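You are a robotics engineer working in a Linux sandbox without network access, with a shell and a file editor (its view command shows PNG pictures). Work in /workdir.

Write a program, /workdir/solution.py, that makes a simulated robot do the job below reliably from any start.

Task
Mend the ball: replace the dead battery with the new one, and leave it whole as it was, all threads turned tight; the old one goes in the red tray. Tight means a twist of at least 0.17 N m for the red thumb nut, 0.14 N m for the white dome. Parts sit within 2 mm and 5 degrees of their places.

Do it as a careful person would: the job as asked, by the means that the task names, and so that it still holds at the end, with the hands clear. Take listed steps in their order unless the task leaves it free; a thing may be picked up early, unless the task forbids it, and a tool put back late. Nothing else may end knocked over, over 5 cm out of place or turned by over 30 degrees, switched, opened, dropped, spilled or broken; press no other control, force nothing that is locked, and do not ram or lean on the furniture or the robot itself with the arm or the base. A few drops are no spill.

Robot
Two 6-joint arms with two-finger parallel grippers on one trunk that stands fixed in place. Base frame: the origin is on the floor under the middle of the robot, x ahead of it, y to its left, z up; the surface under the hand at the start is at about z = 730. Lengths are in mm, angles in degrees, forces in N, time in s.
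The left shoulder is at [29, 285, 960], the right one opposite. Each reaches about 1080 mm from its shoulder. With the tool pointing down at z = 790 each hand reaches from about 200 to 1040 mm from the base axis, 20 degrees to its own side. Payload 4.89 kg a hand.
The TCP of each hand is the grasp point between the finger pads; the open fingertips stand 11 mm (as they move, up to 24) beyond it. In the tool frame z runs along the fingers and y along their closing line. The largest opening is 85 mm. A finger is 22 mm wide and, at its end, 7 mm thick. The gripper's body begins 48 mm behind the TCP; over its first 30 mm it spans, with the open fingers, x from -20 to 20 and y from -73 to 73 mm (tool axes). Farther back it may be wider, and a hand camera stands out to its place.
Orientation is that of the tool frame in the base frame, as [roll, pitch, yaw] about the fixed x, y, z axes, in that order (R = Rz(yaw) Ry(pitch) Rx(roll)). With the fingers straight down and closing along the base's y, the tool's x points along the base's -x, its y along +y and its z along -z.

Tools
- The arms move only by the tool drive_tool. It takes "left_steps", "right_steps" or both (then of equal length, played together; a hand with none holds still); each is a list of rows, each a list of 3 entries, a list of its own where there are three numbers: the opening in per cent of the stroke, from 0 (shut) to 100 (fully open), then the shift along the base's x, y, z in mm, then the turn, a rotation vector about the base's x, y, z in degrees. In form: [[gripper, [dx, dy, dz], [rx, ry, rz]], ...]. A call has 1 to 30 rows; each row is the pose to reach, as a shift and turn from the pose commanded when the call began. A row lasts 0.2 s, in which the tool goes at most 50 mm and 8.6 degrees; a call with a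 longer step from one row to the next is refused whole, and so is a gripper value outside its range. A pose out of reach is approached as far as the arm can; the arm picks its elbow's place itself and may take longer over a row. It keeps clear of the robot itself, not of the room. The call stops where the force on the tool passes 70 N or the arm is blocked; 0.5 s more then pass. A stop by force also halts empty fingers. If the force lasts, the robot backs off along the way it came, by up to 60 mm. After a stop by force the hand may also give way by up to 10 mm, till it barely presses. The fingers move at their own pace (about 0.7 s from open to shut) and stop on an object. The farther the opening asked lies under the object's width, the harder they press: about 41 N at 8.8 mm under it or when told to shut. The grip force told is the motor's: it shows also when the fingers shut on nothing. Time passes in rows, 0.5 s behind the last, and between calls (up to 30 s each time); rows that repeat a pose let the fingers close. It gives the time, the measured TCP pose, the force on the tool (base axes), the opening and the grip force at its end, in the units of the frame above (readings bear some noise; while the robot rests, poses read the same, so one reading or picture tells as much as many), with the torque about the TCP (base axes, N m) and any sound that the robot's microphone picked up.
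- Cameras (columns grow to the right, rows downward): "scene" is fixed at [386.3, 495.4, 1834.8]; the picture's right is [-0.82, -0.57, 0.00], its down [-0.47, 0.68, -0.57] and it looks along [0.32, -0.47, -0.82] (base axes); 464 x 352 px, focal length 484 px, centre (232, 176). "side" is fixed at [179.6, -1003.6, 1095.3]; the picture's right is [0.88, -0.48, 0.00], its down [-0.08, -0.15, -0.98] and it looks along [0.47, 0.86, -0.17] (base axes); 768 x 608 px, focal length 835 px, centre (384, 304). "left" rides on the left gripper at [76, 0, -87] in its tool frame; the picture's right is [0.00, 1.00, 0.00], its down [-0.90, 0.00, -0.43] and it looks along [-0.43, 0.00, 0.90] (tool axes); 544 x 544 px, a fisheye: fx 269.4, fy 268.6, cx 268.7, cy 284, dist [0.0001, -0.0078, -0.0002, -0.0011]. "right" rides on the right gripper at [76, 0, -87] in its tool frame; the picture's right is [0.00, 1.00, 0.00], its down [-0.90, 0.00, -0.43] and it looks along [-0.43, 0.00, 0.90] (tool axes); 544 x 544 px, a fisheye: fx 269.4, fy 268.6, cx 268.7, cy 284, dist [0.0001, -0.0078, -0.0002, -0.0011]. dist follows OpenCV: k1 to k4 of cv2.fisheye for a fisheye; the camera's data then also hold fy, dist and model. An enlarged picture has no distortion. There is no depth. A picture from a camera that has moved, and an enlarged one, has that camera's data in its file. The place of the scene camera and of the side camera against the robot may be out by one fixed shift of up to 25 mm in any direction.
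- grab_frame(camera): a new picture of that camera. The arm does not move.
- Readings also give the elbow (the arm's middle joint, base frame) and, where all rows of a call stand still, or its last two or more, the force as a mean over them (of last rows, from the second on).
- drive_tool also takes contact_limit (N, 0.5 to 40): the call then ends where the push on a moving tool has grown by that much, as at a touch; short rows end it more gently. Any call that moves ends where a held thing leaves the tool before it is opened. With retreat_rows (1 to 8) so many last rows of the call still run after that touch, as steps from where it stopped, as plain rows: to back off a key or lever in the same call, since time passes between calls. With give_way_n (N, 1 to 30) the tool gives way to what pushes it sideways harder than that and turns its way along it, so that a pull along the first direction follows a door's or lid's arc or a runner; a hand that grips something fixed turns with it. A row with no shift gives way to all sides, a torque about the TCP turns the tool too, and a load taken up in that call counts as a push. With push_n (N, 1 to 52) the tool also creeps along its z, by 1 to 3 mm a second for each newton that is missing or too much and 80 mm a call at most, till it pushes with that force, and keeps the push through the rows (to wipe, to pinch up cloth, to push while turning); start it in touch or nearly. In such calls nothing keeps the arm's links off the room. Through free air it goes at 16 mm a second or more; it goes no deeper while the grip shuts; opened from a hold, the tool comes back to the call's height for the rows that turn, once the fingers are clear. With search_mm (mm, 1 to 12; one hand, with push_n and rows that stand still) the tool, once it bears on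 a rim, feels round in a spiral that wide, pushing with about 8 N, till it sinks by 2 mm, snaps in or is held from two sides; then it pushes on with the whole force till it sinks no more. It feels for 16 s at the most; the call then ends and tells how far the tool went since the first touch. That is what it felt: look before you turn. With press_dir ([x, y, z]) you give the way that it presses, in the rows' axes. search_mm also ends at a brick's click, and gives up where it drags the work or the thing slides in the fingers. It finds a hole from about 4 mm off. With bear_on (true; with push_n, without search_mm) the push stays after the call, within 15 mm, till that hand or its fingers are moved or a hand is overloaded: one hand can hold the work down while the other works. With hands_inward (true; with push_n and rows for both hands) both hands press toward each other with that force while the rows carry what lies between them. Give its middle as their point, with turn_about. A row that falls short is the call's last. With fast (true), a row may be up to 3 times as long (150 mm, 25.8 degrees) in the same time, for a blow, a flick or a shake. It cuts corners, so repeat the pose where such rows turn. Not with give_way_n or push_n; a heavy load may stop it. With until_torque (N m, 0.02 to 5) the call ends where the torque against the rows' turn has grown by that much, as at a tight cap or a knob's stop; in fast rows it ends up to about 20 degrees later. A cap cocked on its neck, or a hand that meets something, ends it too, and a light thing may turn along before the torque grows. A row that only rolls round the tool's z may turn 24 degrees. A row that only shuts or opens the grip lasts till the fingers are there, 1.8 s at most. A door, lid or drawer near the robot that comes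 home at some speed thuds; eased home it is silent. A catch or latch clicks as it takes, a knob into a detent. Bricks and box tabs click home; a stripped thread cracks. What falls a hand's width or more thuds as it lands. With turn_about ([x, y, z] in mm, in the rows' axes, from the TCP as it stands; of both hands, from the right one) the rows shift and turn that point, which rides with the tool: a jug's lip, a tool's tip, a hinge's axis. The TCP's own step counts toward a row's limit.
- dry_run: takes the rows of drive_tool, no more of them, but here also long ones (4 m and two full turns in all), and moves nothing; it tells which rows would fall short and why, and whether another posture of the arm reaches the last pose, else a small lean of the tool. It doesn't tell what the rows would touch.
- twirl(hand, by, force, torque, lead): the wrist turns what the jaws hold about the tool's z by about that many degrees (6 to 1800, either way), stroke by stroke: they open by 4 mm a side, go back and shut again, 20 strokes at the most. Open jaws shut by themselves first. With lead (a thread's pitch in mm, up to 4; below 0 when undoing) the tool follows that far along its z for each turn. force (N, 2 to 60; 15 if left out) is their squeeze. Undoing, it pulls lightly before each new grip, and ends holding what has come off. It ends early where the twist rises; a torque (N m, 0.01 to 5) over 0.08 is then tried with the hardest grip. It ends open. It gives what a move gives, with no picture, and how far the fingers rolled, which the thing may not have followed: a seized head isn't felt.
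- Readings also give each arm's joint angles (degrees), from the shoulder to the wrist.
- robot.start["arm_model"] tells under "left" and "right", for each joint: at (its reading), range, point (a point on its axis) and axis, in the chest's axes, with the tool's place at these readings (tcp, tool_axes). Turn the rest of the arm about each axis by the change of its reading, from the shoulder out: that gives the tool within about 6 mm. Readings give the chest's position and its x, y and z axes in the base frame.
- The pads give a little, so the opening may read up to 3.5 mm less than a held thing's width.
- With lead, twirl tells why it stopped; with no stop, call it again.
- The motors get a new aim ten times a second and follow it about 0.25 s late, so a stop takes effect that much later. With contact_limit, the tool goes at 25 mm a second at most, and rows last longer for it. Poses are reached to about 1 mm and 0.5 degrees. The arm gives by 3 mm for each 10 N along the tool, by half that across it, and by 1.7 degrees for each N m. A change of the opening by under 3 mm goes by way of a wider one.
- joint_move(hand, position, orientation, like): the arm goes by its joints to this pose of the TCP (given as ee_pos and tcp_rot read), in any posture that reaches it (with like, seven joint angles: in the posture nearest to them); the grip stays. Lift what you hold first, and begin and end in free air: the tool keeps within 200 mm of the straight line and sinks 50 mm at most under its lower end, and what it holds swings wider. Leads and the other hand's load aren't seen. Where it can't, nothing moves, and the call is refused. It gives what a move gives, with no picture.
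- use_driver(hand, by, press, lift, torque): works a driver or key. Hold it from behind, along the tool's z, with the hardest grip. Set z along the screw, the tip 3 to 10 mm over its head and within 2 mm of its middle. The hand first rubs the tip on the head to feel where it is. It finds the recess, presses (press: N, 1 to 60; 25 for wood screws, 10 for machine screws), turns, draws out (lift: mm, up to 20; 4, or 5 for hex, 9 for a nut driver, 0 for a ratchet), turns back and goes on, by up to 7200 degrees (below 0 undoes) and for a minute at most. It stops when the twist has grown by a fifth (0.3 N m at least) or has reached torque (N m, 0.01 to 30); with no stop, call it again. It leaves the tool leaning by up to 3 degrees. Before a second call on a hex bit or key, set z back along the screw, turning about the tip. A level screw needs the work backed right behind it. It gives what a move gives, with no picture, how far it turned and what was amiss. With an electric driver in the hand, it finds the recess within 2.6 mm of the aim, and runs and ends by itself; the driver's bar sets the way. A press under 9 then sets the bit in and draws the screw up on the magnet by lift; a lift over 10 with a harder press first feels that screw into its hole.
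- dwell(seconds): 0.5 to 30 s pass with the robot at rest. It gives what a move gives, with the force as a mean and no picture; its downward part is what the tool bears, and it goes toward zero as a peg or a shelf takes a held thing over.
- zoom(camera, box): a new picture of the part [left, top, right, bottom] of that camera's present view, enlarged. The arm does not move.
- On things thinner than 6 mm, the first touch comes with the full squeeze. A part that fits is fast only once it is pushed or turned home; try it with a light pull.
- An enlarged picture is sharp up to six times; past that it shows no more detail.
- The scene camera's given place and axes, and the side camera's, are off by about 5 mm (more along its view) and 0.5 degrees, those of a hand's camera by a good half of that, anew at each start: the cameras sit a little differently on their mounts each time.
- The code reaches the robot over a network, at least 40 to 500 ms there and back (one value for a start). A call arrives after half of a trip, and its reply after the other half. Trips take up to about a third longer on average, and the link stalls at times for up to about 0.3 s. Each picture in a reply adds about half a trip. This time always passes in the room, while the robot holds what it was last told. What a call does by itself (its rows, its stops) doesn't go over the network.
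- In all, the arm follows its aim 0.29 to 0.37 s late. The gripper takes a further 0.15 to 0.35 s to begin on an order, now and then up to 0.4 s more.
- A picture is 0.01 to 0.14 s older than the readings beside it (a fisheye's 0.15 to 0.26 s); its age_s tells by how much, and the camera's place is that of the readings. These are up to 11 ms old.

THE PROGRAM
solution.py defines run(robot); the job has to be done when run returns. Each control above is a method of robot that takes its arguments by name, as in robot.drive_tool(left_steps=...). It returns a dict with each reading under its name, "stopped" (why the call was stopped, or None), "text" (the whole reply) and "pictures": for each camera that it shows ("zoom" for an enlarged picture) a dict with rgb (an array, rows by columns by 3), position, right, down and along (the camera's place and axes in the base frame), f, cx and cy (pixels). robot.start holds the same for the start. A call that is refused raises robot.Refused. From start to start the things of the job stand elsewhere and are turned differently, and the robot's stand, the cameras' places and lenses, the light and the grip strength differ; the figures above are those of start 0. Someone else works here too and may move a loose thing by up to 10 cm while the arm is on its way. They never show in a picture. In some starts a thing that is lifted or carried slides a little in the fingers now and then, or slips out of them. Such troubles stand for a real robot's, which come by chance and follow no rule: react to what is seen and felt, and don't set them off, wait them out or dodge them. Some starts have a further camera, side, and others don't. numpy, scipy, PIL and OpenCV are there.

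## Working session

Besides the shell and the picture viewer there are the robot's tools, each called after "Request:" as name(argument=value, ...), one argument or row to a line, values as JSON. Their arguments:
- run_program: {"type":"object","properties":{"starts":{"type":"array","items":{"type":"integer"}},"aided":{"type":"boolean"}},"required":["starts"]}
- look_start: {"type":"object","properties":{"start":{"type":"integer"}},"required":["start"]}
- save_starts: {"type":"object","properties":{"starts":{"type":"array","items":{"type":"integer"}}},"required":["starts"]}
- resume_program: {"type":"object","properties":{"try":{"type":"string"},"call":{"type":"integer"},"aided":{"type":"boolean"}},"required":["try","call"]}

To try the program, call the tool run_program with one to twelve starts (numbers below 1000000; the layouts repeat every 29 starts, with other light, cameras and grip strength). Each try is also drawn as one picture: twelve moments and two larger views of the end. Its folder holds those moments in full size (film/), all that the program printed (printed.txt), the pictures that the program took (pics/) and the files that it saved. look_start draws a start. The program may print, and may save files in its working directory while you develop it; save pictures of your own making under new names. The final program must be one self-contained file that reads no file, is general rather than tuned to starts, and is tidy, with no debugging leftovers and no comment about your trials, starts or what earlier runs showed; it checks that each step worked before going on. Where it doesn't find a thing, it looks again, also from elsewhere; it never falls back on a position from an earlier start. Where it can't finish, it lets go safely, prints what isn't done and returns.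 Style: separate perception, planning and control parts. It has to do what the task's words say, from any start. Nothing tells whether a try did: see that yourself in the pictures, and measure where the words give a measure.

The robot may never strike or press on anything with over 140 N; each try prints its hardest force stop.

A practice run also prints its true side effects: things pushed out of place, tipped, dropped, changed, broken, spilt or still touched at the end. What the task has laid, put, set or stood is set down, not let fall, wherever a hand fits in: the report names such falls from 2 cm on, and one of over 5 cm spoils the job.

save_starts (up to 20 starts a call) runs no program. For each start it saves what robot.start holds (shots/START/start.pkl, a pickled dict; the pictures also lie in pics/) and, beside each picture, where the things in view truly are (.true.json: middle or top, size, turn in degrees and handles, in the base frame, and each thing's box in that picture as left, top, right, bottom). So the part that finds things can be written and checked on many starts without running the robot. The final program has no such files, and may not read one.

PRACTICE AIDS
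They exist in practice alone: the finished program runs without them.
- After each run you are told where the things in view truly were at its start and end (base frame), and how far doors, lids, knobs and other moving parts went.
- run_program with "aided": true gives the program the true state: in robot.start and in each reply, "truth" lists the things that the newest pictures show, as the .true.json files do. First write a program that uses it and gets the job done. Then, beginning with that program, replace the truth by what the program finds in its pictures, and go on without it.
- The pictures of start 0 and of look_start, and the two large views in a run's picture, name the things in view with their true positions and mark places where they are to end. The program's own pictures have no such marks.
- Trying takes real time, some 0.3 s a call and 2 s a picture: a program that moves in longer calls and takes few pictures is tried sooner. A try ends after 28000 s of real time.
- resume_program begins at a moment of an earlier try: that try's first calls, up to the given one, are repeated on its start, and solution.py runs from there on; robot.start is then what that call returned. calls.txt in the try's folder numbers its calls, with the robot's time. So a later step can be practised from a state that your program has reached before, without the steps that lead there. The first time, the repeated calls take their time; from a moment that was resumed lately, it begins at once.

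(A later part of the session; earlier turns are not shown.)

```bash
cd /workdir && cat src/d_planning.py
```

```text
# ====================================================================================== planning
# A stance is a pose of the tool as six numbers: x, y, z, and roll, pitch and heading away from fingers-down.

DOWN = np.diag([-1.0, 1.0, -1.0])
WIDE_OPEN = 85
CAMERA = np.array([76, 0, -87])
ROW_TURN = 8
CELL_SIZE = 4
ALL_ROUND = range(0, 360, 15)
TOO_MUCH = 1e4
PALM = np.r_[lattice((-20, 20), (-20, 0, 20), (-48,)), CAMERA + lattice(*[(-22, 0, 22)] * 3),       # with the wrist
             ring(42, -90, 12), ring(45, -145, 12), lattice((-50, 50), range(-150, 151, 50), (-200, -290))]

Grasp = namedtuple('Grasp', 'tool width oddness', defaults=[0])
Roll = namedtuple('Roll', 'before after width')


def tool_at(stance):
    return pose(stance[:3], turn('xyz', stance[3:]) @ DOWN)


def hand_body(opening):
    """Points all over the fingers, palm, camera and wrist, in the tool's frame."""
    fingers = [(x, side * y, fingertip(opening) - back)
               for x, side, back in lattice((-11, 0, 11), (-1, 1), (0, 8, 16, 25, 33, 48, 57, 70))
               for y in (opening / 2, finger_span(opening, back))]
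    return np.r_[fingers, PALM]


def grasps(thing, place):
    """The ways to take a thing from above. The plain ones, square on and across its middle, have no oddness."""
    frame = level_frame(thing, place)
    on_edge = thing is NUT and abs(place[2, 2]) < 0.7
    all_round = thing.is_round and not on_edge
    for angle in ALL_ROUND if all_round else range(0, 360, 180 if thing.handle else 90):
        square = frame @ pose(rotation=turn('z', angle))
        points = apply(np.linalg.inv(square) @ place, thing.solid)
        low, high = points.min(axis=0), points.max(axis=0)
        width, top = thing.handle or high[1] - low[1], 4 if on_edge else high[2]
        leeway = 6 if thing.is_round or thing.handle else high[0] - 5
        for share, pitch, less in lattice(np.arange(-3, 4) / 3, (0, 20, -20, 40, -40), (0, 4)):
            entry = square @ pose((share * leeway, 0, top), turn('y', pitch) @ DOWN)
            depth, lean = thing.grip_depth - less, np.radians(abs(pitch))
            oddness = 12 * abs(share) + abs(pitch) / 3 + 2 * less + 10 * (angle % 180 > 0 and not all_round)
            if top - depth * np.cos(lean) - 11 * np.sin(lean) > low[2] + 1.5:
                yield Grasp(entry @ pose(UP * (depth - fingertip(width))), width, oddness and oddness + 15)


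def clearance(grasp, slack, points):
    """How near the open fingers come to any of the points on their way in; below zero where they would hit one."""
    x, y, z = apply(np.linalg.inv(grasp.tool), points).T
    back, aside = fingertip(grasp.width) - z, np.abs(y)
    outside = [np.abs(x) - 11, grasp.width / 2 - aside, aside - finger_span(grasp.width + slack, back), -back]
    return np.max(outside, axis=0).min()


def alike(tool, other):
    """Whether two poses put the fingers in about the same place."""
    return np.linalg.norm(middle(tool) - middle(other)) < 5 and np.abs(np.diag(tool.T @ other)[:3]).min() > 0.95


def quarter_rolls(thing, place):
    """The ways to roll a fallen thing a quarter turn toward upright: the tool's poses before and after, the width.

    The tool leans far over where the thing lies low, and a little the other way where it stands high.
    """
    place = levelled(thing, place)
    corners, (along, _, top) = apply(place, thing.solid), place[:3, :3].T
    floor = corners[:, 2].min()
    turns = ALL_ROUND if thing.is_round else (0, 180)
    for axis in [np.cross(top, UP)] if top[2] > -0.7 else [turn('z', angle) @ along for angle in turns]:
        roll = Rotation.from_rotvec(90 * axis, degrees=True).as_matrix()
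        after = resting_on(thing, pose(middle(place), roll @ place[:3, :3]), floor)
        pitches, side = ((60, -30), 90) if after[2, 3] > place[2, 3] else ((-30, 60), -90)
        offsets = 11 * np.abs(np.sin(np.radians(pitches))) + 1.5 + floor - (place[2, 3], after[2, 3])
        tips, width = middle(place) + offsets @ (UP, roll.T @ UP), np.ptp(corners @ axis)
        rotation = turn('yz', (pitches[0], np.degrees(np.arctan2(axis[1], axis[0])) + side)) @ DOWN
        tool = pose(tips - rotation[:, 2] * fingertip(width), rotation)
        yield Roll(tool, after @ np.linalg.inv(place) @ tool, width)


def spun(place, angles):
    """The place turned about the vertical through its middle by each of the angles."""
    return [pose(middle(place), turn('z', angle) @ place[:3, :3]) for angle in angles]


class Arm:
    """Where an arm can take its hand."""

    def __init__(self, start, side):
        self.hub = np.add(start['chest position'], start['arm_model'][side]['point'][0])
        self.sense = np.sign(self.hub[1])
        self.rest = np.array([self.hub[0] + 450, self.hub[1], TABLE_Z + 290, 0, 0, 0])

    def slack(self, points, along=-UP):
        """How far inside the reach points lie, for fingers that point this way."""
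        wrist = points - 242 * along
        bearing = np.radians(self.bearing(wrist))
        ahead = np.stack([np.cos(bearing), np.sin(bearing), 0 * bearing], axis=-1)
        link = np.cross(along, np.cross(UP, ahead))
        forearm = wrist - 100 * link / np.linalg.norm(link, axis=-1, keepdims=True) - self.hub
        return np.sqrt(815 ** 2 - forearm[..., 2] ** 2) - 2 - (forearm * ahead).sum(axis=-1)

    def tool_slack(self, tool):
        return self.slack(middle(tool), tool[:3, 2])

    def within_reach(self, stance):
        outward = (stance[:2] - self.hub[:2]) / gap(stance, self.hub)
        return np.r_[stance[:2] + outward * min(self.tool_slack(tool_at(stance)), 0), stance[2:]]

    def bearing(self, points):
        """The heading at which the wrist is in the middle of its range."""
        offset, distance = points - self.hub, np.maximum(gap(points, self.hub), 134)
        return np.degrees(np.arctan2(offset[..., 1], offset[..., 0]) + self.sense * np.arcsin(134 / distance))

    def stance(self, tool):
        roll, pitch, heading = Rotation.from_matrix(tool[:3, :3] @ DOWN).as_euler('xyz', degrees=True)
        bearing = self.bearing(middle(tool))
        return np.r_[middle(tool), roll, pitch, bearing + wrap(heading - bearing)]

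    def swing(self, tool):
        return self.stance(tool)[5] - self.bearing(middle(tool))

    def strain(self, tool):
        """How ill a pose suits the arm: a little by how far it turns the wrist, wholly if it is past a limit."""
        swing, lean = abs(self.swing(tool)), 180 - tilt_of(tool)
        return swing / 10 + TOO_MUCH * (swing + lean / 2 > 168 or self.tool_slack(tool) < 0)

    def rows(self, stances, step):
        """The stances after the first, with as many between them as keep each step short."""
        rows = []
        for start, end in itertools.pairwise(stances):
            count = int(max(np.linalg.norm((end - start)[:3]) / step, np.abs(end - start)[3:].sum() / ROW_TURN)) + 1
            rows += [self.within_reach(stance) for stance in np.linspace(start, end, count + 1)[1:]]
        return rows


class Scene:
    """What is known of the table and the things on it, and the ways and places for a hand that follow from it."""

    def __init__(self, ball):
        self.ball = ball
        self.places, self.failed_grasps = {}, []
        xs, ys = np.arange(350, 1150, CELL_SIZE), np.arange(-600, 600, CELL_SIZE)
        self.spots = lattice(xs, ys, (0,)).reshape(len(xs), len(ys), 3)
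        self.bare = np.zeros((len(xs), len(ys)), bool)      # where the table was empty when last seen
        self.ground = self.bare.copy()                      # where the table is known to be
        self.surroundings = np.zeros(self.bare.shape)       # the height to keep over all else

    @property
    def table_z(self):
        return self.ball[2, 3]

    def seat(self, thing):
        return self.ball @ pose(thing.seat)

    def turn_ball_to(self, deck):
        self.ball = pose(middle(self.ball), turn('z', yaw_of(deck)))

    def off_axis(self, place):
        return gap(middle(place), middle(self.ball))

    def is_in_ball(self, place):
        return self.off_axis(place) < BOWL_RADIUS and place[2, 3] > self.table_z + BOWL_FLOOR

    @property
    def has_deck_on(self):
        return DECK in self.places and self.is_in_ball(self.places[DECK])

    def is_under_deck(self, thing, place):
        return thing is NUT and self.has_deck_on and self.is_in_ball(place) and place[2, 3] < foot(DECK, self.places[DECK])

    def lies_level(self, thing, place, height=0):
        return tilt_of(level_frame(thing, place)) < 5 and abs(foot(thing, place) - self.table_z - height) < 3

    def lies_free(self, thing, place):
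        """Whether a thing lies on the table itself, on or over nothing else."""
        return self.lies_level(thing, place) and not self.at(self.relief(without=thing), apply(place, thing.solid)).any()

    def at(self, grid, points):
        cells = np.rint((points[..., :2] - self.spots[0, 0, :2]) / CELL_SIZE).astype(int)
        cells = np.clip(cells, 0, np.array(grid.shape) - 1)
        return grid[cells[..., 0], cells[..., 1]]

    def footprint(self, corners):
        mask = np.zeros(self.bare.shape, np.uint8)
        cells = (corners[:, 1::-1] - self.spots[0, 0, 1::-1]) / CELL_SIZE
        return cv2.fillConvexPoly(mask, np.rint(hull(cells)).astype(np.int32), 1).astype(bool)

    def relief(self, without=None):
        """The height over the table of the ball and the known things, cell by cell."""
        distance = gap(self.spots, middle(self.ball))
        layers = [(distance < radius) * height for radius, height in BALL_STEPS]
        for thing, place in self.places.items():
            if thing is not without:
                corners = apply(place, thing.solid)
                layers.append(self.footprint(corners) * (corners[:, 2].max() - self.table_z))
        return ndimage.grey_dilation(np.max(layers, axis=0), 3)

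    def obstacles(self, without=None):
        return np.maximum(self.relief(without), self.surroundings)

    def headroom(self):
        """The heights for an empty hand to pass over: the obstacles, and the dome wherever it might be."""
        in_ball = gap(self.spots, middle(self.ball)) < BOWL_RADIUS
        return np.maximum(self.obstacles(), DOME.solid[:, 2].max() * 2 + in_ball * (DOME.seat[2] - 37))

    def depths(self, heights, points):
        """How deep points lie in a relief."""
        return self.table_z + self.at(heights, points) - points[..., 2]

    def note(self, picture):
        """Takes in where a wide picture shows the bare table."""
        spots, eye, relief = self.spots + UP * self.table_z, middle(picture.camera), self.relief()
        pixels = picture.project(spots)
        seen = picture.shows(pixels, 5) & (gap(spots, eye) < 3 * (eye[2] - self.table_z))
        for height in range(6, min(int(eye[2] - self.table_z), 150), 9):
            seen &= self.depths(relief, spots + (eye - spots) * height / (eye[2] - self.table_z)) < 0
        bare = ndimage.binary_opening(sample(table_top(picture), pixels) > 0.5, iterations=2)
        self.bare[seen] = ndimage.binary_closing(bare, iterations=1)[seen]
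        parts, _ = ndimage.label(self.ground | self.bare | (relief > 0))
        self.ground = ndimage.binary_fill_holes(parts == self.at(parts, middle(self.ball)))
        in_front = np.cumsum(self.ground, axis=0) == 0
        steep = np.minimum(3 * CELL_SIZE * ndimage.distance_transform_edt(~self.ground), 200)
        self.surroundings = np.where(in_front & self.ground.any(axis=0), 0, steep)

    def is_near(self, place):
        """Whether a place is over the job's own table."""
        return self.at(ndimage.binary_dilation(self.ground, iterations=5), middle(place))

    def touching(self, tool, body, heights):
        return np.maximum(self.depths(heights, apply(tool, body)), 0).sum()

    def failures(self, tool):
        return sum(alike(tool, failed) for failed in self.failed_grasps)

    def best_grasp(self, arm, thing, place, goal):
        """The grasp that leaves the fingers room, hasn't failed, is least odd and suits the thing's goal too."""
        heights = self.obstacles(without=thing)
        in_seat = tilt_of(place) < 10 and np.linalg.norm(middle(place) - middle(self.seat(thing))) < thing.travel + 4
        clutter = np.concatenate([(self.spots + UP * (self.table_z + self.surroundings[..., None])).reshape(-1, 3),
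                                  apply(self.ball, OPEN_BALL),
                                  *(apply(at, other.solid) for other, at in self.places.items() if other is not thing)])
        clutter = clutter[gap(clutter, middle(place)) < 90]
        moves = [np.eye(4)] if goal is None or thing.is_round else [np.eye(4), goal @ np.linalg.inv(place)]
        best, least = None, np.inf
        for grasp in sorted(grasps(thing, place), key=lambda grasp: grasp.oddness):
            if grasp.oddness >= least or (in_seat and grasp.oddness):
                break
            cost = (grasp.oddness + 15 * max(2.5 - clearance(grasp, thing.grip_slack, clutter), 0)
                    + 50 * self.failures(grasp.tool)
                    + sum(arm.strain(move @ grasp.tool) + self.touching(move @ grasp.tool, PALM, heights)
                          for move in moves))
            best, least = (grasp, cost) if cost < least else (best, least)
        return best

    def approach(self, thing, grasp):
        """Where the hand starts to feel its way to a grasp: back along the fingers, till they are over all else."""
        body, heights = hand_body(grasp.width + thing.grip_slack), self.obstacles(without=thing)
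        tools = [grasp.tool @ pose(UP * -(thing.grip_depth + back)) for back in range(14, 70, 6)]
        return min(tools, key=lambda tool: self.touching(tool, body, heights))

    def roll_effort(self, arm, roll, heights):
        """Zero for a roll that touches nothing, lies well within reach, leans across the arm and hasn't failed."""
        body, tools = hand_body(roll.width + 20), (roll.before, roll.after)
        return (sum(self.touching(tool, body, heights) + max(40 - arm.tool_slack(tool), 0) for tool in tools)
                + max(abs(abs(arm.swing(roll.before)) - 90) - 20, 0) + 50 * self.failures(roll.before))

    def route(self, start, goal, body, margin, heights, step):
        """Stances that take a body up, over all on its way by a margin, and down to the goal; it turns upright."""
        upright, line = (1, 1, 1, 0, 0, 1), [start]
        for one, other in itertools.pairwise((start, start * upright, goal * upright, goal)):
            count = int(max(gap(one, other) / step, np.abs(other - one)[3:].sum() / ROW_TURN)) + 1
            line = np.r_[line, np.linspace(one, other, 3 * count + 1)[1:]]
        lifts = [margin + self.depths(heights, apply(tool_at(stance), body)).max() for stance in line]
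        floor = ndimage.maximum_filter1d(line[:, 2] + np.maximum(lifts, 0), 7)
        line[:, 2] = np.minimum(np.maximum.accumulate(floor), np.maximum.accumulate(floor[::-1])[::-1])
        return [*line[::3], goal]

    def over(self, arm, target, heading, back, height):
        """The stance so far back from and over a target, or as much higher as is clear."""
        stance = arm.within_reach(np.r_[target + turn('z', heading) @ (-back, 0, height), 0, 0, heading])
        body = apply(tool_at(stance), hand_body(WIDE_OPEN))
        stance[2] += max(self.depths(self.headroom(), body).max() + 18, 0)
        return arm.within_reach(stance)

    def views(self, arm, thing, place, rank):
        """Two stances, a quarter turn apart, with the clearest view of a thing, or with a view of lower rank."""
        heights, bearing = self.obstacles(without=thing), arm.bearing(middle(place))
        top = np.r_[place[:2, 3], apply(place, thing.solid)[:, 2].max()]
        swings = np.arange(-165, 166, 30)
        stances = [self.over(arm, top, bearing + swing, 25, 55) for swing in swings]
        costs = np.abs(swings) / 10.0
        for index, stance in enumerate(stances):
            sight = np.linspace(middle(place), apply(tool_at(stance), CAMERA), 25)
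            costs[index] += stance[2] + gap(stance, top) + np.maximum(self.depths(heights, sight), 0).sum()
        first = np.roll(np.argsort(costs[:-3] + costs[3:]), -rank)[0]
        return sorted([stances[first], stances[first + 3]], key=lambda stance: -abs(stance[5] - bearing))

    def roominess(self, thing, arms):
        """A score for each cell as a place for the thing: free all round, near the ball, far from the table's edge."""
        free = self.bare & self.ground & (self.relief(without=thing) <= 0)
        room = CELL_SIZE * ndimage.distance_transform_edt(free) - thing.radius
        inland = CELL_SIZE * np.cumsum(self.ground, axis=0) - thing.radius
        slack = np.min([arm.slack(self.spots + UP * (self.table_z + 130)) for arm in arms], axis=0)
        score = (np.minimum(room, 35) + 0.2 * np.minimum(inland, 100) - 0.08 * gap(self.spots, middle(self.ball))
                 + np.minimum(slack - 20, 0))
        return np.where((room > 6) & (slack > 0), score, -np.inf)

    def lying_at(self, thing, place, spot):
        return resting_on(thing, pose(spot, levelled(thing, place)[:3, :3]), self.table_z)

    def parking(self, thing, place, arms):
        """The best places, turned every way, where the arms can put a thing down lying as it does; maybe none."""
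        scores = self.roominess(thing, arms)
        best = np.unravel_index(np.argmax(scores), scores.shape)
        return spun(self.lying_at(thing, place, self.spots[best]), ALL_ROUND) if np.isfinite(scores[best]) else []

    def rolling_places(self, thing, place, arm):
        """The places where the arm has the most room to roll the thing, lying as it does; maybe none."""
        scores = self.roominess(thing, [arm])[::4, ::4]
        heights = ndimage.grey_dilation(self.obstacles(without=thing), 5)
        model = self.lying_at(thing, place, middle(place))
        roll, options = next(quarter_rolls(thing, model)), []
        for spot, score in zip(self.spots[::4, ::4][np.isfinite(scores)], scores[np.isfinite(scores)]):
            angles = arm.bearing(spot) + np.array([90, -90]) - arm.stance(roll.before)[5]
            for option in spun(self.lying_at(thing, place, spot), angles):
                move = option @ np.linalg.inv(model)
                effort = self.roll_effort(arm, Roll(move @ roll.before, move @ roll.after, roll.width), heights)
                options.append((effort - 0.1 * score, option))
        least = min((cost for cost, _ in options), default=0)
        return [option for cost, option in options if cost < least + 1]
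```

```bash
cd /workdir && cat src/c_perception.py
```

```text
# ==================================================================================== perception

Match = namedtuple('Match', 'place quality mount_change')

RESTING = np.array([5, 5, 0.3, 0.05, 0.05, 10])         # how far a pose may be from its guess, by axis
UPRIGHT = np.array([5, 5, 5, 0.5, 0.5, 10])
ANYHOW = np.array([8, 8, 8, 12, 12, 15])
IN_HAND = np.array([1, 0.7, 4, 0.7, 4, 4])
MOUNT = np.array([3, 3, 3, 0.3, 0.3, 0.3])


class View:
    """The geometry of a hand camera's picture."""

    def __init__(self, data, tool, mount, opening):
        self.tool, self.camera, self.opening = tool, tool @ mount, opening
        self.size = np.array(data['rgb'].shape[1::-1])
        self.focal = np.array([data['f'], data.get('fy', data['f'])])
        self.centre = np.array([data['cx'], data['cy']])
        self.lens = [*data['dist'][::-1], 1] if data.get('model') == 'fisheye' else None

    def project(self, points, mount_change=None):
        camera = self.camera if mount_change is None else nudged(self.camera, mount_change, self.camera[:3, :3])
        local = (np.asarray(points, float) - middle(camera)) @ camera[:3, :3]
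        if self.lens is None:
            return self.centre + self.focal * local[..., :2] / local[..., 2:]
        aside = np.linalg.norm(local[..., :2], axis=-1, keepdims=True) + 1e-9
        angle = np.arctan2(aside, local[..., 2:])
        return self.centre + self.focal * local[..., :2] / aside * angle * np.polyval(self.lens, angle ** 2)

    def rays(self, pixels):
        flat = (np.asarray(pixels, float) - self.centre) / self.focal
        aside = np.linalg.norm(flat, axis=-1, keepdims=True) + 1e-9
        angle = np.arctan(aside) if self.lens is None else aside / np.polyval(self.lens, aside ** 2)
        return np.concatenate([flat / aside * np.sin(angle), np.cos(angle)], axis=-1) @ self.camera[:3, :3].T

    def on_level(self, pixels, z):
        rays, eye = self.rays(pixels), middle(self.camera)
        return eye + rays * (z - eye[2]) / np.minimum(rays[..., 2:], -1e-3)

    def scale(self, point):
        """Pixels to the mm at a point."""
        offset = point - middle(self.camera)
        return self.focal[0] / (offset @ self.camera[:3, 2] if self.lens is None else np.linalg.norm(offset))

    def facing(self, point, normal):
        """How squarely a surface at a point faces the camera, from 1 to -1."""
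        sight = middle(self.camera) - point
        return normal @ sight / np.linalg.norm(sight)

    def shows(self, pixels, margin=1.5):
        """Which pixels lie in the picture and aren't covered by the gripper."""
        shown = ((pixels > 3) & (pixels < self.size - 4)).all(axis=-1)
        if self.lens is not None:
            shown &= np.linalg.norm((pixels - self.centre) / self.focal, axis=-1) < 1.05
        rays = self.rays(pixels) @ self.tool[:3, :3]
        eye = apply(np.linalg.inv(self.tool), middle(self.camera))
        for x in (12, 4, -4, -12):
            crossing = eye + rays * (x - eye[0]) / np.minimum(rays[..., :1], -1e-3)
            aside, back = np.abs(crossing[..., 1]), fingertip(self.opening) - crossing[..., 2]
            shown &= ((back < -margin) | (aside > finger_span(self.opening, 1.5 * back) + 1 + margin)
                      | ((aside < self.opening / 2 - margin) & (back < 55)))
        return shown


class Picture(View):
    """A hand camera's picture: each pixel's lightness, and its red and blue against its green."""

    def __init__(self, data, tool, mount, opening, cast):
        super().__init__(data, tool, mount, opening)
        rgb = cv2.GaussianBlur(data['rgb'].astype(np.float32), (0, 0), 0.8) + 6
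        self.light, self.glare = rgb.mean(axis=2), rgb[..., 2] > 254
        self.red = np.log(rgb[..., 0] / rgb[..., 1]) - cast[0]
        self.blue = np.log(rgb[..., 2] / rgb[..., 1]) - cast[1]


def sample(image, pixels):
    return ndimage.map_coordinates(image.astype(np.float32), [pixels[..., 1], pixels[..., 0]],
                                   order=1, mode='nearest')


def colour_cast(picture):
    """How far the camera's colours are off, judged by the pale blue table in a picture with none taken out."""
    pixels = picture.project(lattice(range(600, 900, 10), range(-300, 300, 10), (TABLE_Z,)))
    pixels = pixels[picture.shows(pixels, 6)]
    tints = np.c_[sample(picture.red, pixels), sample(picture.blue, pixels)]
    bluish = tints[(tints[:, 1] - tints[:, 0] > 0.05) & (sample(picture.light, pixels) > 70)]
    return np.median(bluish, axis=0) - TABLE_TINT if len(bluish) > 50 else np.zeros(2)


def outline(picture, corners, place):
    """Points on a convex shape's outline in a picture, in the shape's frame, and the outline's normals."""
    flat = picture.project(apply(place, corners))
    order = cv2.convexHull(flat.astype(np.float32), returnPoints=False)[:, 0]
    order = np.r_[order, order[0]]
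    sides = np.diff(flat[order], axis=0)
    lengths = np.linalg.norm(sides, axis=1)
    run = np.r_[0, np.cumsum(lengths)]
    count = int(np.clip(run[-1] / picture.scale(middle(place)), 20, 120))
    stations = (np.arange(count) + 0.5) / count * run[-1]
    side = np.searchsorted(run, stations) - 1
    share = ((stations - run[side]) / lengths[side])[:, None]
    points = corners[order[side]] * (1 - share) + corners[order[side + 1]] * share
    return points, np.c_[sides[side, 1], -sides[side, 0]] / lengths[side, None]


def edges(picture, image, corners, place, reach, mount_change):
    """Looks across a shape's outline, within reach, for where the image drops.

    Gives the outline's points, normals that turn pixels into mm, the pixels found and which are clear edges.
    """
    points, normals = outline(picture, corners, place)
    pixels, scale = picture.project(apply(place, points), mount_change), picture.scale(middle(place))
    step = max(0.1, 0.3 / scale)
    offsets = np.arange(-reach - 6 * step, reach + 6.5 * step, step)
    profiles = sample(image, pixels[:, None] + normals[:, None] * offsets[:, None] * scale)
    drops = np.lib.stride_tricks.sliding_window_view(profiles, 13, axis=1) @ np.sign(np.arange(6, -7, -1)) / 6
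    offsets = offsets[6:-6]
    best = np.argmax(drops * np.exp(-0.5 * (offsets / reach) ** 2), axis=1)[:, None]
    around = np.clip(best + np.arange(-3, 4), 0, len(offsets) - 1)
    strength = np.take_along_axis(drops, best, axis=1)
    weights = np.maximum(np.take_along_axis(drops, around, axis=1) - 0.6 * strength, 1e-9)
    found = pixels + normals * scale * np.average(offsets[around], axis=1, weights=weights)[:, None]
    shown = picture.shows(pixels) & picture.shows(found)
    return points[shown], normals[shown] / scale, found[shown], strength[shown, 0] > 0.15


def fit(thing, pictures, guess, spread, axes=LEVEL, reaches=(7, 4, 2, 1.2), calibrate=False):
    """Moves a guessed place, and if asked the camera's mount, till the thing's outlines lie on the edges seen.

    The quality is the share of the visible outlines that ends on an edge.
    """
    spread = np.r_[spread, MOUNT] if calibrate else spread
    change = np.zeros(len(spread))
    layers = [(picture, look(picture), corners) for picture in pictures for corners, look, face in thing.outlines
              if not face or picture.facing(middle(guess), face * guess[:3, 2]) > 0.25]

    def unpack(change):
        return nudged(guess, change[:6], axes), change[6:] if calibrate else None

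    def misses(change):
        place, mount_change = unpack(change)
        return np.concatenate([
            np.where(clear, ((picture.project(apply(place, points), mount_change) - found) * normals).sum(1), 9)
            for picture, points, normals, found, clear in pairs])

    def residuals(change):
        miss, soft = misses(change), reach / 4
        return np.r_[np.sign(miss) * soft * np.sqrt(np.log1p((miss / soft) ** 2)) / 0.6, change / spread]

    for reach in reaches:
        place, mount_change = unpack(change)
        pairs = [(picture, *edges(picture, image, corners, place, reach, mount_change))
                 for picture, image, corners in layers]
        change = least_squares(residuals, change, method='lm', max_nfev=150).x
    on_edge = np.abs(misses(change)) < reaches[-1] / 2
    place, mount_change = unpack(change)
    return Match(place, on_edge.sum() / max(len(on_edge), 30), mount_change)


def hull(pixels):
    return cv2.convexHull(np.asarray(pixels, np.float32))


def centroid(shape):
    moments = cv2.moments(shape)
    return np.array([moments['m10'], moments['m01']]) / moments['m00']


def patches(picture, thing, z):
    """The hulls of the patches that have the thing's colour; pieces that lie close at height z count as one."""
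    mask = (thing.outlines[0].look(picture) > 0.5).astype(np.uint8)
    mask = cv2.morphologyEx(mask, cv2.MORPH_OPEN, np.ones((2, 2) if picture.lens else (5, 5), np.uint8))
    contours, _ = cv2.findContours(mask, cv2.RETR_EXTERNAL, cv2.CHAIN_APPROX_SIMPLE)
    pieces = sorted(((cv2.contourArea(contour), contour) for contour in contours), key=lambda pair: -pair[0])
    pieces = [(area, contour, picture.on_level(centroid(contour), z)) for area, contour in pieces if area > 30]
    while pieces:
        largest, _, centre = pieces[0]
        joins = [area > 0.15 * largest and gap(spot, centre) < 1.5 * thing.radius for area, _, spot in pieces]
        yield hull(np.concatenate([piece[1] for piece in itertools.compress(pieces, joins)]))
        pieces = [piece for piece, joined in zip(pieces, joins) if not joined]


def guesses(thing, centre, sights):
    """(overlap, place) for each attitude, turned so that it best covers the (picture, patch) pairs; the best first."""
    corners, found = thing.outlines[0].corners, []

    def overlap(place):
        shares = []
        for picture, patch in sights:
            shape = hull(picture.project(apply(place, corners)))
            common, _ = cv2.intersectConvexConvex(shape, patch)
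            shares.append(common / (cv2.contourArea(shape) + cv2.contourArea(patch) - common))
        return np.mean(shares)

    for attitude in thing.attitudes:
        yaws = (0,) if thing.is_round and abs(attitude[2, 2]) > 0.9 else range(0, 180, 10)
        turns = [turn('z', yaw) @ attitude for yaw in yaws]
        places = [pose(centre - rotation @ corners.mean(axis=0), rotation) for rotation in turns]
        found.append(max(((overlap(place), place) for place in places), key=lambda pair: pair[0]))
    return sorted(found, key=lambda pair: -pair[0])


def sightings(thing, picture, ball):
    """Rough places of what could be the thing in a wide picture, on the table or in the ball, the likeliest first."""
    on_table, seated = ball[2, 3] - thing.solid[:, 2].min(), ball[2, 3] + thing.seat[2]
    if thing is DOME:
        found = [spot_dome([picture], level) for level in (on_table, seated)]
        return [place for place, in_ball in zip(found, (False, True))
                if place is not None and in_ball == (gap(middle(place), middle(ball)) < BOWL_RADIUS)]
    rise, found = thing.outlines[0].corners[:, 2].mean(), []
    for patch in patches(picture, thing, on_table):
        centre = picture.on_level(centroid(patch), seated + rise)
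        if thing is TRAY or gap(centre, middle(ball)) > BOWL_RADIUS:
            centre = picture.on_level(centroid(patch), on_table + rise)
        if gap(centre, middle(picture.camera)) < 600:
            found.append(guesses(thing, centre, [(picture, patch)])[0])
    return [place for overlap, place in sorted(found, key=lambda pair: -pair[0]) if overlap > 0.4]


def paleness(picture):
    """The lightness of what is white or grey, and next to nothing for what has a colour."""
    return np.where(np.abs(picture.blue - picture.red + 0.1) < 0.3, picture.light, 1)


def spot_dome(pictures, z):
    """Where all pictures show a black knob on a white dome whose middle is at this height, or None."""
    spots = lattice(range(450, 1050, 4), range(-450, 450, 4), (z,))
    knob = np.r_[ring(7, 37, 4), ring(0, 33, 1)]
    shell = np.r_[ring(35, 12.5, 6), ring(50, -3, 6)]
    contrast = np.full(len(spots), np.inf)
    for picture in pictures:
        on_knob, on_shell = (picture.project(spots[:, None] + points) for points in (knob, shell))
        ratio = (np.percentile(sample(paleness(picture), on_shell), 30, axis=1)
                 / sample(picture.light, on_knob).max(axis=1))
        contrast = np.minimum(contrast, ratio * picture.shows(on_knob[:, -1], 4))
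    best = np.argmax(contrast)
    if contrast[best] < 1.6:
        return None
    peak = (gap(spots, spots[best]) < 20) & (contrast > 0.7 * contrast[best])
    return pose(spots[peak].mean(axis=0))


def leaning_domes(pictures, rough):
    """Places for the dome, leaning every way, with its knob where close pictures show a black spot in the white."""
    spots = middle(rough) + lattice(range(-90, 91, 4), range(-90, 91, 4), range(-50, 71, 4))
    contrast = np.full(len(spots), np.inf)
    for picture in pictures:
        pixels, scale = picture.project(spots), picture.scale(middle(rough))
        ratio = (ndimage.uniform_filter(paleness(picture), int(60 * scale))
                 / ndimage.maximum_filter(picture.light + 10, int(18 * scale)))
        contrast = np.minimum(contrast, sample(ratio, pixels) * picture.shows(pixels, 4))
    knob = spots[np.argmax(contrast)]
    return [pose(knob - attitude @ KNOB.solid.mean(axis=0), attitude) for attitude in DOME.attitudes]


def triangulate(sights):
    """The point that the middles of (picture, patch) pairs have in common."""
    across = [np.eye(3) - np.outer(ray, ray) for ray in (picture.rays(centroid(patch)) for picture, patch in sights)]
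    return np.linalg.solve(sum(across), sum(a @ middle(picture.camera) for a, (picture, _) in zip(across, sights)))


def level_frame(thing, place):
    """The frame made of the thing's own axes whose z is nearest to up, with x along the pads that would hold it."""
    x, y, z = place[:3, :3].T
    if thing.handle:
        return pose(middle(place), np.c_[y, -x, z])
    if thing.is_round and abs(z[2]) < 0.7:
        x, z = z, UP - z * z[2]
    elif not thing.is_round and abs(x[2]) > 0.7:
        x, z = z, x
    elif abs(y[2]) > abs(z[2]):
        z = y
    z = z * np.sign(z[2]) / np.linalg.norm(z)
    return pose(middle(place), np.c_[x, np.cross(z, x), z])


def levelled(thing, place):
    """The place with the thing's lean taken out."""
    correction, _ = Rotation.align_vectors([UP], [level_frame(thing, place)[:3, 2]])
    return pose(middle(place), correction.as_matrix() @ place[:3, :3])


def foot(thing, place):
    return apply(place, thing.solid)[:, 2].min()


def resting_on(thing, place, z):
    return raised(place, z - foot(thing, place))


def visible(thing, place, ball):
    """The thing without the part that its seat hides, if it is in its seat."""
    if not thing.sunk or np.linalg.norm(middle(place) - apply(ball, thing.seat)) > 6 or abs(place[2, 2]) < 0.95:
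        return thing
    bulk, *others = thing.outlines
    corners = np.maximum(bulk.corners, bulk.corners.min(axis=0) + thing.sunk * UP)
    return replace(thing, outlines=(bulk._replace(corners=corners), *others))


def refined(thing, pictures, match, table_z):
    """The match made exact where the thing proves to stand level, or level on the table."""
    if tilt_of(level_frame(thing, match.place)) > 7:
        return match
    level = levelled(thing, match.place)
    standing = resting_on(thing, level, table_z)
    guess, spread = (standing, RESTING) if abs(standing[2, 3] - level[2, 3]) < 2.5 else (level, UPRIGHT)
    exact = fit(thing, pictures, guess, spread, reaches=(2, 1.2))
    return exact if exact.quality > match.quality - 0.08 else match


def right_way_round(thing, pictures, place):
    """Of the places with the same outline, the one at which the thing's marks are where the pictures show them."""
    def evidence(candidate):
        total = 0
        for picture, mark in itertools.product(pictures, thing.marks):
            points, plain_points = apply(candidate, mark.points), apply(candidate, mark.plain_points)
            facing = picture.facing(points.mean(axis=0), candidate[:3, :3] @ mark.normal)
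            marked, plain = (sample(mark.look(picture), picture.project(patch)).mean()
                             for patch in (points, plain_points))
            total += max(facing - 0.1, 0) * (min(marked - plain, 1) - 0.35)
        return total

    return max((place @ pose(rotation=twin) for twin in thing.twins), key=evidence)


def measure(thing, pictures, rough, ball):
    """The best match of the thing, however it lies near its rough place, in close pictures from two sides."""
    def match_from(start, **options):
        seen = visible(thing, start, ball)
        return refined(seen, pictures, fit(seen, pictures, start, ANYHOW, **options), ball[2, 3])

    matches, sights = [match_from(rough)], []
    if thing is not DOME:
        for picture in pictures:
            centre, scale = picture.project(middle(rough)), picture.scale(middle(rough))
            sights += [(picture, patch) for patch in patches(picture, thing, rough[2, 3])
                       if gap(centroid(patch), centre) < 30 * scale][:1]
        if len(sights) == len(pictures):
            matches += [match_from(start) for _, start in guesses(thing, triangulate(sights), sights)[:6]]
    elif matches[0].quality < 0.65:
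        matches += [match_from(start, reaches=(14, 10, 7, 4, 2, 1.2)) for start in leaning_domes(pictures, rough)]
    best = max(matches, key=lambda match: match.quality - 0.05 * max(ball[2, 3] - foot(thing, match.place), 0))
    return best._replace(place=right_way_round(thing, pictures, best.place))
```

```bash
cd /workdir && cat dev/build.sh dev/harness.py dev/ed.py dev/x_inject.py dev/mkresume.py; ls; ls tries 2>/dev/null | tail -30
```

```text
#!/bin/sh
# build.sh [dev [extra files]]: solution.py from src/*.py, with the logging harness if dev
cd /workdir; cat src/*.py > solution.py
if [ "$1" = dev ]; then shift; cat dev/harness.py "$@" >> solution.py; fi
python -m py_compile solution.py && wc -l solution.py


# ======================= DEV HARNESS (never part of the final file) =======================
import pickle, builtins, traceback, time as _time
np.set_printoptions(precision=1, suppress=True, linewidth=200)
_LOG = open('log.txt', 'w')
_NAMES = {'white dome': 'white dome', 'red thumb nut': 'red thumb nut', 'deck': 'electronics deck', 'dead battery': 'dead battery', 'new battery': 'new battery', 'red tray': 'red tray', 'knob': 'white dome'}
class _D: truth = {}; shots = []; n = 0; t = 0; tag = ''; job = None; events = []
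def log(*a): builtins.print(f'[{_D.n} {_D.t:.0f}s]', *a, file=_LOG, flush=True)
def print(*a): log('PRINT', *a); builtins.print(*a)
class _Spy:
    def __init__(s, robot): s._r = robot; s.start = robot.start; s.Refused = robot.Refused; s._note(robot.start, 'start')
    def _note(s, r, name):
        _D.t = r.get('t', _D.t)
        if r.get('stopped') and 'as much as was asked' not in r['stopped']: log('  STOP', name, r['stopped'][:160], [r.get(h.side + '_ee_pos') for h in (_D.job.hands if _D.job else []) if h.load])
        if name == 'twirl': log('  twirl', r.get('fingers rolled'))
        extra = [l for l in r['text'].split('\n') if 'heard' in l]
        if extra: log('  ', extra)
        held = [_NAMES[h.load.name] for h in (_D.job.hands if _D.job else []) if h.load]
        for t in r.get('truth') or []:
            o = _D.truth.get(t['name'])
            if o and t['name'] not in held and name != 'twirl' and 'centre' in t and 'centre' in o and (np.abs(np.subtract(o['centre'], t['centre'])).max() > 3 or abs(o['tilt'] - t['tilt']) > 3):
                log('  MOVED', t['name'], o['centre'], o['yaw'], '->', t['centre'], t['yaw'], t['tilt'])
            _D.truth[t['name']] = t
        return r
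    def __getattr__(s, name):
        def call(**kw):
            _D.n += 1
            return s._note(getattr(s._r, name)(**kw), name)
        return call
def _err(thing, place):
    t = _D.truth.get(_NAMES[thing.name])
    if not t: return f'{middle(place)} yaw {yaw_of(place):.1f} tilt {tilt_of(place):.1f}'
    return f"{middle(place)} err {middle(place) - t['centre']} yaw {0 if thing.is_round else wrap(yaw_of(place) - t['yaw']):.1f} tilt {tilt_of(place):.1f}/{t['tilt']}"
def _wrap(owner, name, after=None, before=None):
    f = owner[name] if isinstance(owner, dict) else getattr(owner, name)
    def g(*a, **k):
        old = _D.tag
        if before: _D.tag = before(*a, **k) or old
        try: r = f(*a, **k)
        finally: _D.tag = old
        if after: after(r, *a, **k)
        return r
    if isinstance(owner, dict): owner[name] = g
    else: setattr(owner, name, g)
def _keep(p, hand, data):
    d = {k: v for k, v in data.items() if k != 'rgb'}; d['png'] = cv2.imencode('.png', data['rgb'][..., ::-1])[1]
    sc = _D.job.scene
    _D.shots.append(dict(tag=_D.tag, side=hand.side, pic=d, call=_D.n, truth={k: v for k, v in _D.truth.items() if k in _NAMES.values() or k == 'ball robot'}, tool=hand.tool, mount=hand.mount.copy(), width=hand.width, cast=hand.cast,
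                         ball=sc and sc.ball, places=sc and {k.name: v for k, v in sc.places.items()}, load=hand.load and (hand.load.name, hand.grip)))
    p.index = len(_D.shots) - 1
_fit0 = fit
def _fit(thing, pictures, guess, spread, *a, **k):
    m = _fit0(thing, pictures, guess, spread, *a, **k)
    if _D.tag.split(' ')[0] in ('confirm', 'gauge', 'knob'):
        log('   ', _D.tag, [p.index for p in pictures], 'q %.2f' % m.quality, 'shift', middle(m.place) - middle(guess), _err(thing, m.place), '' if m.mount_change is None else m.mount_change)
        _D.events.append(dict(kind=_D.tag, thing=thing.name, pics=[p.index for p in pictures], guess=guess, place=m.place, q=m.quality))
    return m
fit = _fit
def _measured(m, thing, pictures, rough, z):
    log('    measure', thing.name, [p.index for p in pictures], 'q %.2f' % m.quality, 'rough off', middle(rough) - middle(m.place), _err(thing, m.place))
    _D.events.append(dict(kind='measure', thing=thing.name, pics=[p.index for p in pictures], guess=rough, place=m.place, q=m.quality))
_wrap(globals(), 'measure', _measured)
_wrap(Hand, 'picture', _keep)
_wrap(Worker, 'inspect', before=lambda s, t, r, k: 'inspect ' + t.name)
_wrap(Worker, 'confirm', before=lambda s, h, t, r: 'confirm ' + t.name)
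_wrap(Worker, 'gauge', before=lambda s, h: 'gauge ' + h.load.name)
_wrap(Worker, 'glance', before=lambda s, h: 'glance')
_wrap(Worker, 'find_ball', before=lambda s: 'survey', after=lambda r, s: log('ball', middle(s.scene.ball), s.hands[0].side, [h.cast * 100 for h in s.hands]))
_wrap(Worker, 'calibrate', before=lambda s: 'calib', after=lambda r, s: log('ball', middle(s.scene.ball)))
_wrap(Worker, 'fit_knob', before=lambda *a: 'knob')
_wrap(Worker, 'lower', after=lambda r, s, h, g, z: log('  lowered %.1f' % r, _err(h.load, h.load_place), 'F', h.read('ft_force'), 'stance', h.stance))
_wrap(Worker, 'plan_grasp', after=lambda g, s, h, t, p, *a: (g.oddness or tilt_of(g.tool) < 170) and log('  grasp odd %.0f width %.0f' % (g.oddness, g.width), h.arm.stance(g.tool), 'in ball frame', apply(np.linalg.inv(s.scene.ball), middle(p))))
_drive0 = Hand.drive
def _drive1(h, leg, guard):
    r = _drive0(h, leg, guard); off = np.abs(h.arm.stance(h.tool) - leg[-1])
    if not r and off.max() > 2.5: log('  SHORT', off, leg[-1])
    return r
Hand.drive = _drive1
_wrap(Hand, 'weigh', after=lambda r, h: log('  weight %.1f' % r))
_wrap(Worker, 'pick', after=lambda r, s, h, *a: log('  picked', h.side, h.width, h.stance))
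for _n in ('take_off', 'put_in_tray', 'insert', 'tighten', 'set_upright'):
    if hasattr(Job, _n): _wrap(Job, _n, before=lambda s, t, p, _n=_n: log(_n, t.name))
_wrap(Job, '__init__', after=lambda r, s, robot: setattr(_D, 'job', s))
_run0 = run
def run(robot):
    try: _run0(_Spy(robot))
    except Exception: print(traceback.format_exc())
    finally:
        sc = _D.job.scene
        log('cpu %.0f' % _time.process_time(), 'pictures', len(_D.shots))
        pickle.dump(dict(shots=_D.shots, events=_D.events, scene=sc and dict(bare=sc.bare, ground=sc.ground, surroundings=sc.surroundings)), open('dump.pkl', 'wb'))
def sub(path, old, new):
    s=open(path).read()
    assert s.count(old)==1, (path, s.count(old), old)
    open(path,'w').write(s.replace(old,new))
def between(path, first, after, new):
    s=open(path).read(); assert s.count(first)==1,(s.count(first),first); a=s.index(first); b=s.index(after,a) if after else len(s)
    open(path,'w').write(s[:a]+new+s[b:])
A,B,C,D,E=[f'/workdir/src/{n}.py' for n in ('a_geometry','b_things','c_perception','d_planning','e_control')]

# ---- experiment: let loads fall at random points of their carries
class _I: rng = None; left = 4; p = 0.42; over_ball = True; done = set(); only = None; dome_data = True
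_follow0 = Hand.follow
_travel0 = Worker.travel
def _travel1(s, hand, stance, opening=None):
    hand.inject = bool(hand.load)
    try: _travel0(s, hand, stance, opening)
    finally: hand.inject = False
Worker.travel = _travel1
def _follow1(h, stances, step, **guard):
    if _I.rng is None: _I.rng = np.random.default_rng(int(abs(h.robot.start['left_ee_pos'][0] * 1000 + h.robot.start['left_ft_force'][0] * 77 + h.robot.start['right_ft_force'][1] * 700)))
    if h.load and getattr(h, 'inject', False) and _I.left and (not _I.only or h.load in _I.only):
        key = (h.load.name, len(_D.job.to_do) > 5); sc = _D.job.scene
        rows = h.arm.rows([h.stance, *stances], step); rows += rows[-1:] * 3
        off = [sc.off_axis(tool_at(r) @ h.grip) for r in rows]
        ok = [k for k in range(len(rows) - 3) if not _I.over_ball or off[k + 2] < 55]
        if ok and key not in _I.done:
            _I.done.add(key)
            if _I.rng.random() < _I.p:
                k = _I.rng.choice(ok); _I.left -= 1; thing = h.load
                todo = rows[:k]
                while todo:
                    leg = list(itertools.takewhile(lambda row: np.abs(row - h.stance)[3:].sum() < 150, todo[:30])); todo = todo[len(leg):]; h.drive(leg, {})
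                h.load = None; h.opening = h.load_width + 14
                log('INJECT', thing.name, 'at', middle(tool_at(rows[k + 2]) @ h.grip) - middle(sc.ball))
                h.drive(rows[k:k + 4] + rows[k + 3:k + 4] * 3, {})
                if thing is DOME and _I.dome_data:
                    h.inject = False; h.shift(70 * UP); h.look(); old = sc.places[DOME]
                    sc.places[DOME] = pose(_D.truth['white dome']['centre']); _D.job.inspect(DOME, sc.places[DOME], 0); sc.places[DOME] = old
                raise Mishap('dropped ' + thing.name)
    return _follow0(h, stances, step, **guard)
Hand.follow = _follow1
_print1 = print
def print(*a):
    if 'dropped' in str(a[0]): log('PRINT', *a)
    else: _print1(*a)
"""mkresume.py run call steps_left experiment.py: builds a dev solution.py that goes on from that call of that run"""
import sys,pickle,base64,zlib,subprocess,numpy as np
run,call,left,exp=sys.argv[1],int(sys.argv[2]),int(sys.argv[3]),sys.argv[4]
d=pickle.load(open(f'/workdir/runs/{run}/dump.pkl','rb')); st=pickle.load(open('/workdir/shots/0/start.pkl','rb'))
S=[s for s in d['shots'] if s['call']<=call]; last=S[-1]
hands={}
for side in ('left','right'):
    mine=[s for s in d['shots'] if s['side']==side]; lens={k:v for k,v in [s for s in mine if s['pic'].get('model')=='fisheye'][0]['pic'].items() if k!='png'}
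    late=[s for s in mine if s['tag']!='calib' and s['call']>40]
    hands[side]=dict(lens=lens,mount=(late or mine)[-1]['mount'],cast=mine[-1]['cast'])
log=open(f'/workdir/runs/{run}/log.txt').read().split('\n')
places=dict(last['places'])
for e in d['events']:
    if e['kind']=='measure' and e['q']>.55 and d['shots'][e['pics'][-1]]['call']<=call and e['pics'][-1]==len(S)-1: places[e['thing']]=e['place']
state=dict(hands=hands,first='left' if ' left ' in log[0] else 'right',ball=last['ball'],places=places,load=last['load'],side=last['side'],scene=d['scene'],left=left,call=call,
           arm_model=st['arm_model'],chest=st['chest position'])
def plain(o):
    if isinstance(o,np.ndarray): return ('A',o.tolist()) if o.size<100 else ('B',o.shape,str(o.dtype),o.tobytes())
    if isinstance(o,dict): return {k:plain(v) for k,v in o.items()}
    if isinstance(o,(list,tuple)): return [plain(v) for v in o]
    return o.item() if isinstance(o,np.generic) else o
blob=base64.b85encode(zlib.compress(pickle.dumps(plain(state),4),9)).decode()
open('/tmp/v/state.py','w').write(f'''
import base64, zlib
def _unplain(o):
    if isinstance(o, tuple): return np.array(o[1]) if o[0] == 'A' else np.frombuffer(o[3], o[2]).reshape(o[1]).copy()
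    if isinstance(o, dict): return {{k: _unplain(v) for k, v in o.items()}}
    return [_unplain(v) for v in o] if isinstance(o, list) else o
_S = _unplain(pickle.loads(zlib.decompress(base64.b85decode({blob!r}))))
_BY = {{t.name: t for t in (DOME, NUT, DECK, DEAD_BATTERY, NEW_BATTERY, TRAY)}}
_spy0 = _Spy.__init__
def _spy1(s, robot):
    _spy0(s, robot); _D.n = _S['call']
    s.start = dict(robot.start, arm_model=_S['arm_model'], pictures={{k: dict(h['lens'], rgb=np.zeros((544, 544, 3), np.uint8)) for k, h in _S['hands'].items()}})
    s.start.setdefault('chest position', _S['chest'])
_Spy.__init__ = _spy1
def _restore(s):
    s.scene = Scene(_S['ball']); s.scene.places = {{_BY[k]: v for k, v in _S['places'].items()}}
    for k, v in _S['scene'].items(): setattr(s.scene, k, v)
    s.hands.sort(key=lambda h: h.side != _S['first'])
    for h in s.hands:
        h.mount, h.cast = _S['hands'][h.side]['mount'], _S['hands'][h.side]['cast']
        h.opening = 0 if h.read('grip_force') > 5 else h.width
        if _S['load'] and h.side == _S['side']: h.hold(_BY[_S['load'][0]], _S['load'][1])
    s.to_do = s.to_do[-_S['left']:]
    log('ball', middle(s.scene.ball), s.hands[0].side, 'resumed')
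def _mend(s):
    _restore(s); experiment(s)
Job.mend = _mend
''')
subprocess.run(['/workdir/dev/build.sh','dev','/tmp/v/state.py',exp])
print('resume',run,'call',call,'last picture at call',last['call'],last['tag'],'load',last['load'] and last['load'][0],list(places))
__pycache__
dev
pics
runs
shots
solution.py
src
start0
```

```bash
cd /workdir && ls runs | tail -40
```

```text
018_start6
018_start7
018_start8
019_start3
020_start3
021_start2
022_start13
022_start14
022_start16
022_start17
022_start18
022_start19
022_start21
022_start22
022_start23
022_start24
022_start25
022_start26
023_start17
024_start0
024_start1
024_start10
024_start11
024_start27
024_start28
024_start4
024_start9
025_start100
025_start101
025_start102
025_start103
025_start104
025_start105
025_start106
025_start107
025_start108
025_start109
025_start110
025_start111
026_start103
```

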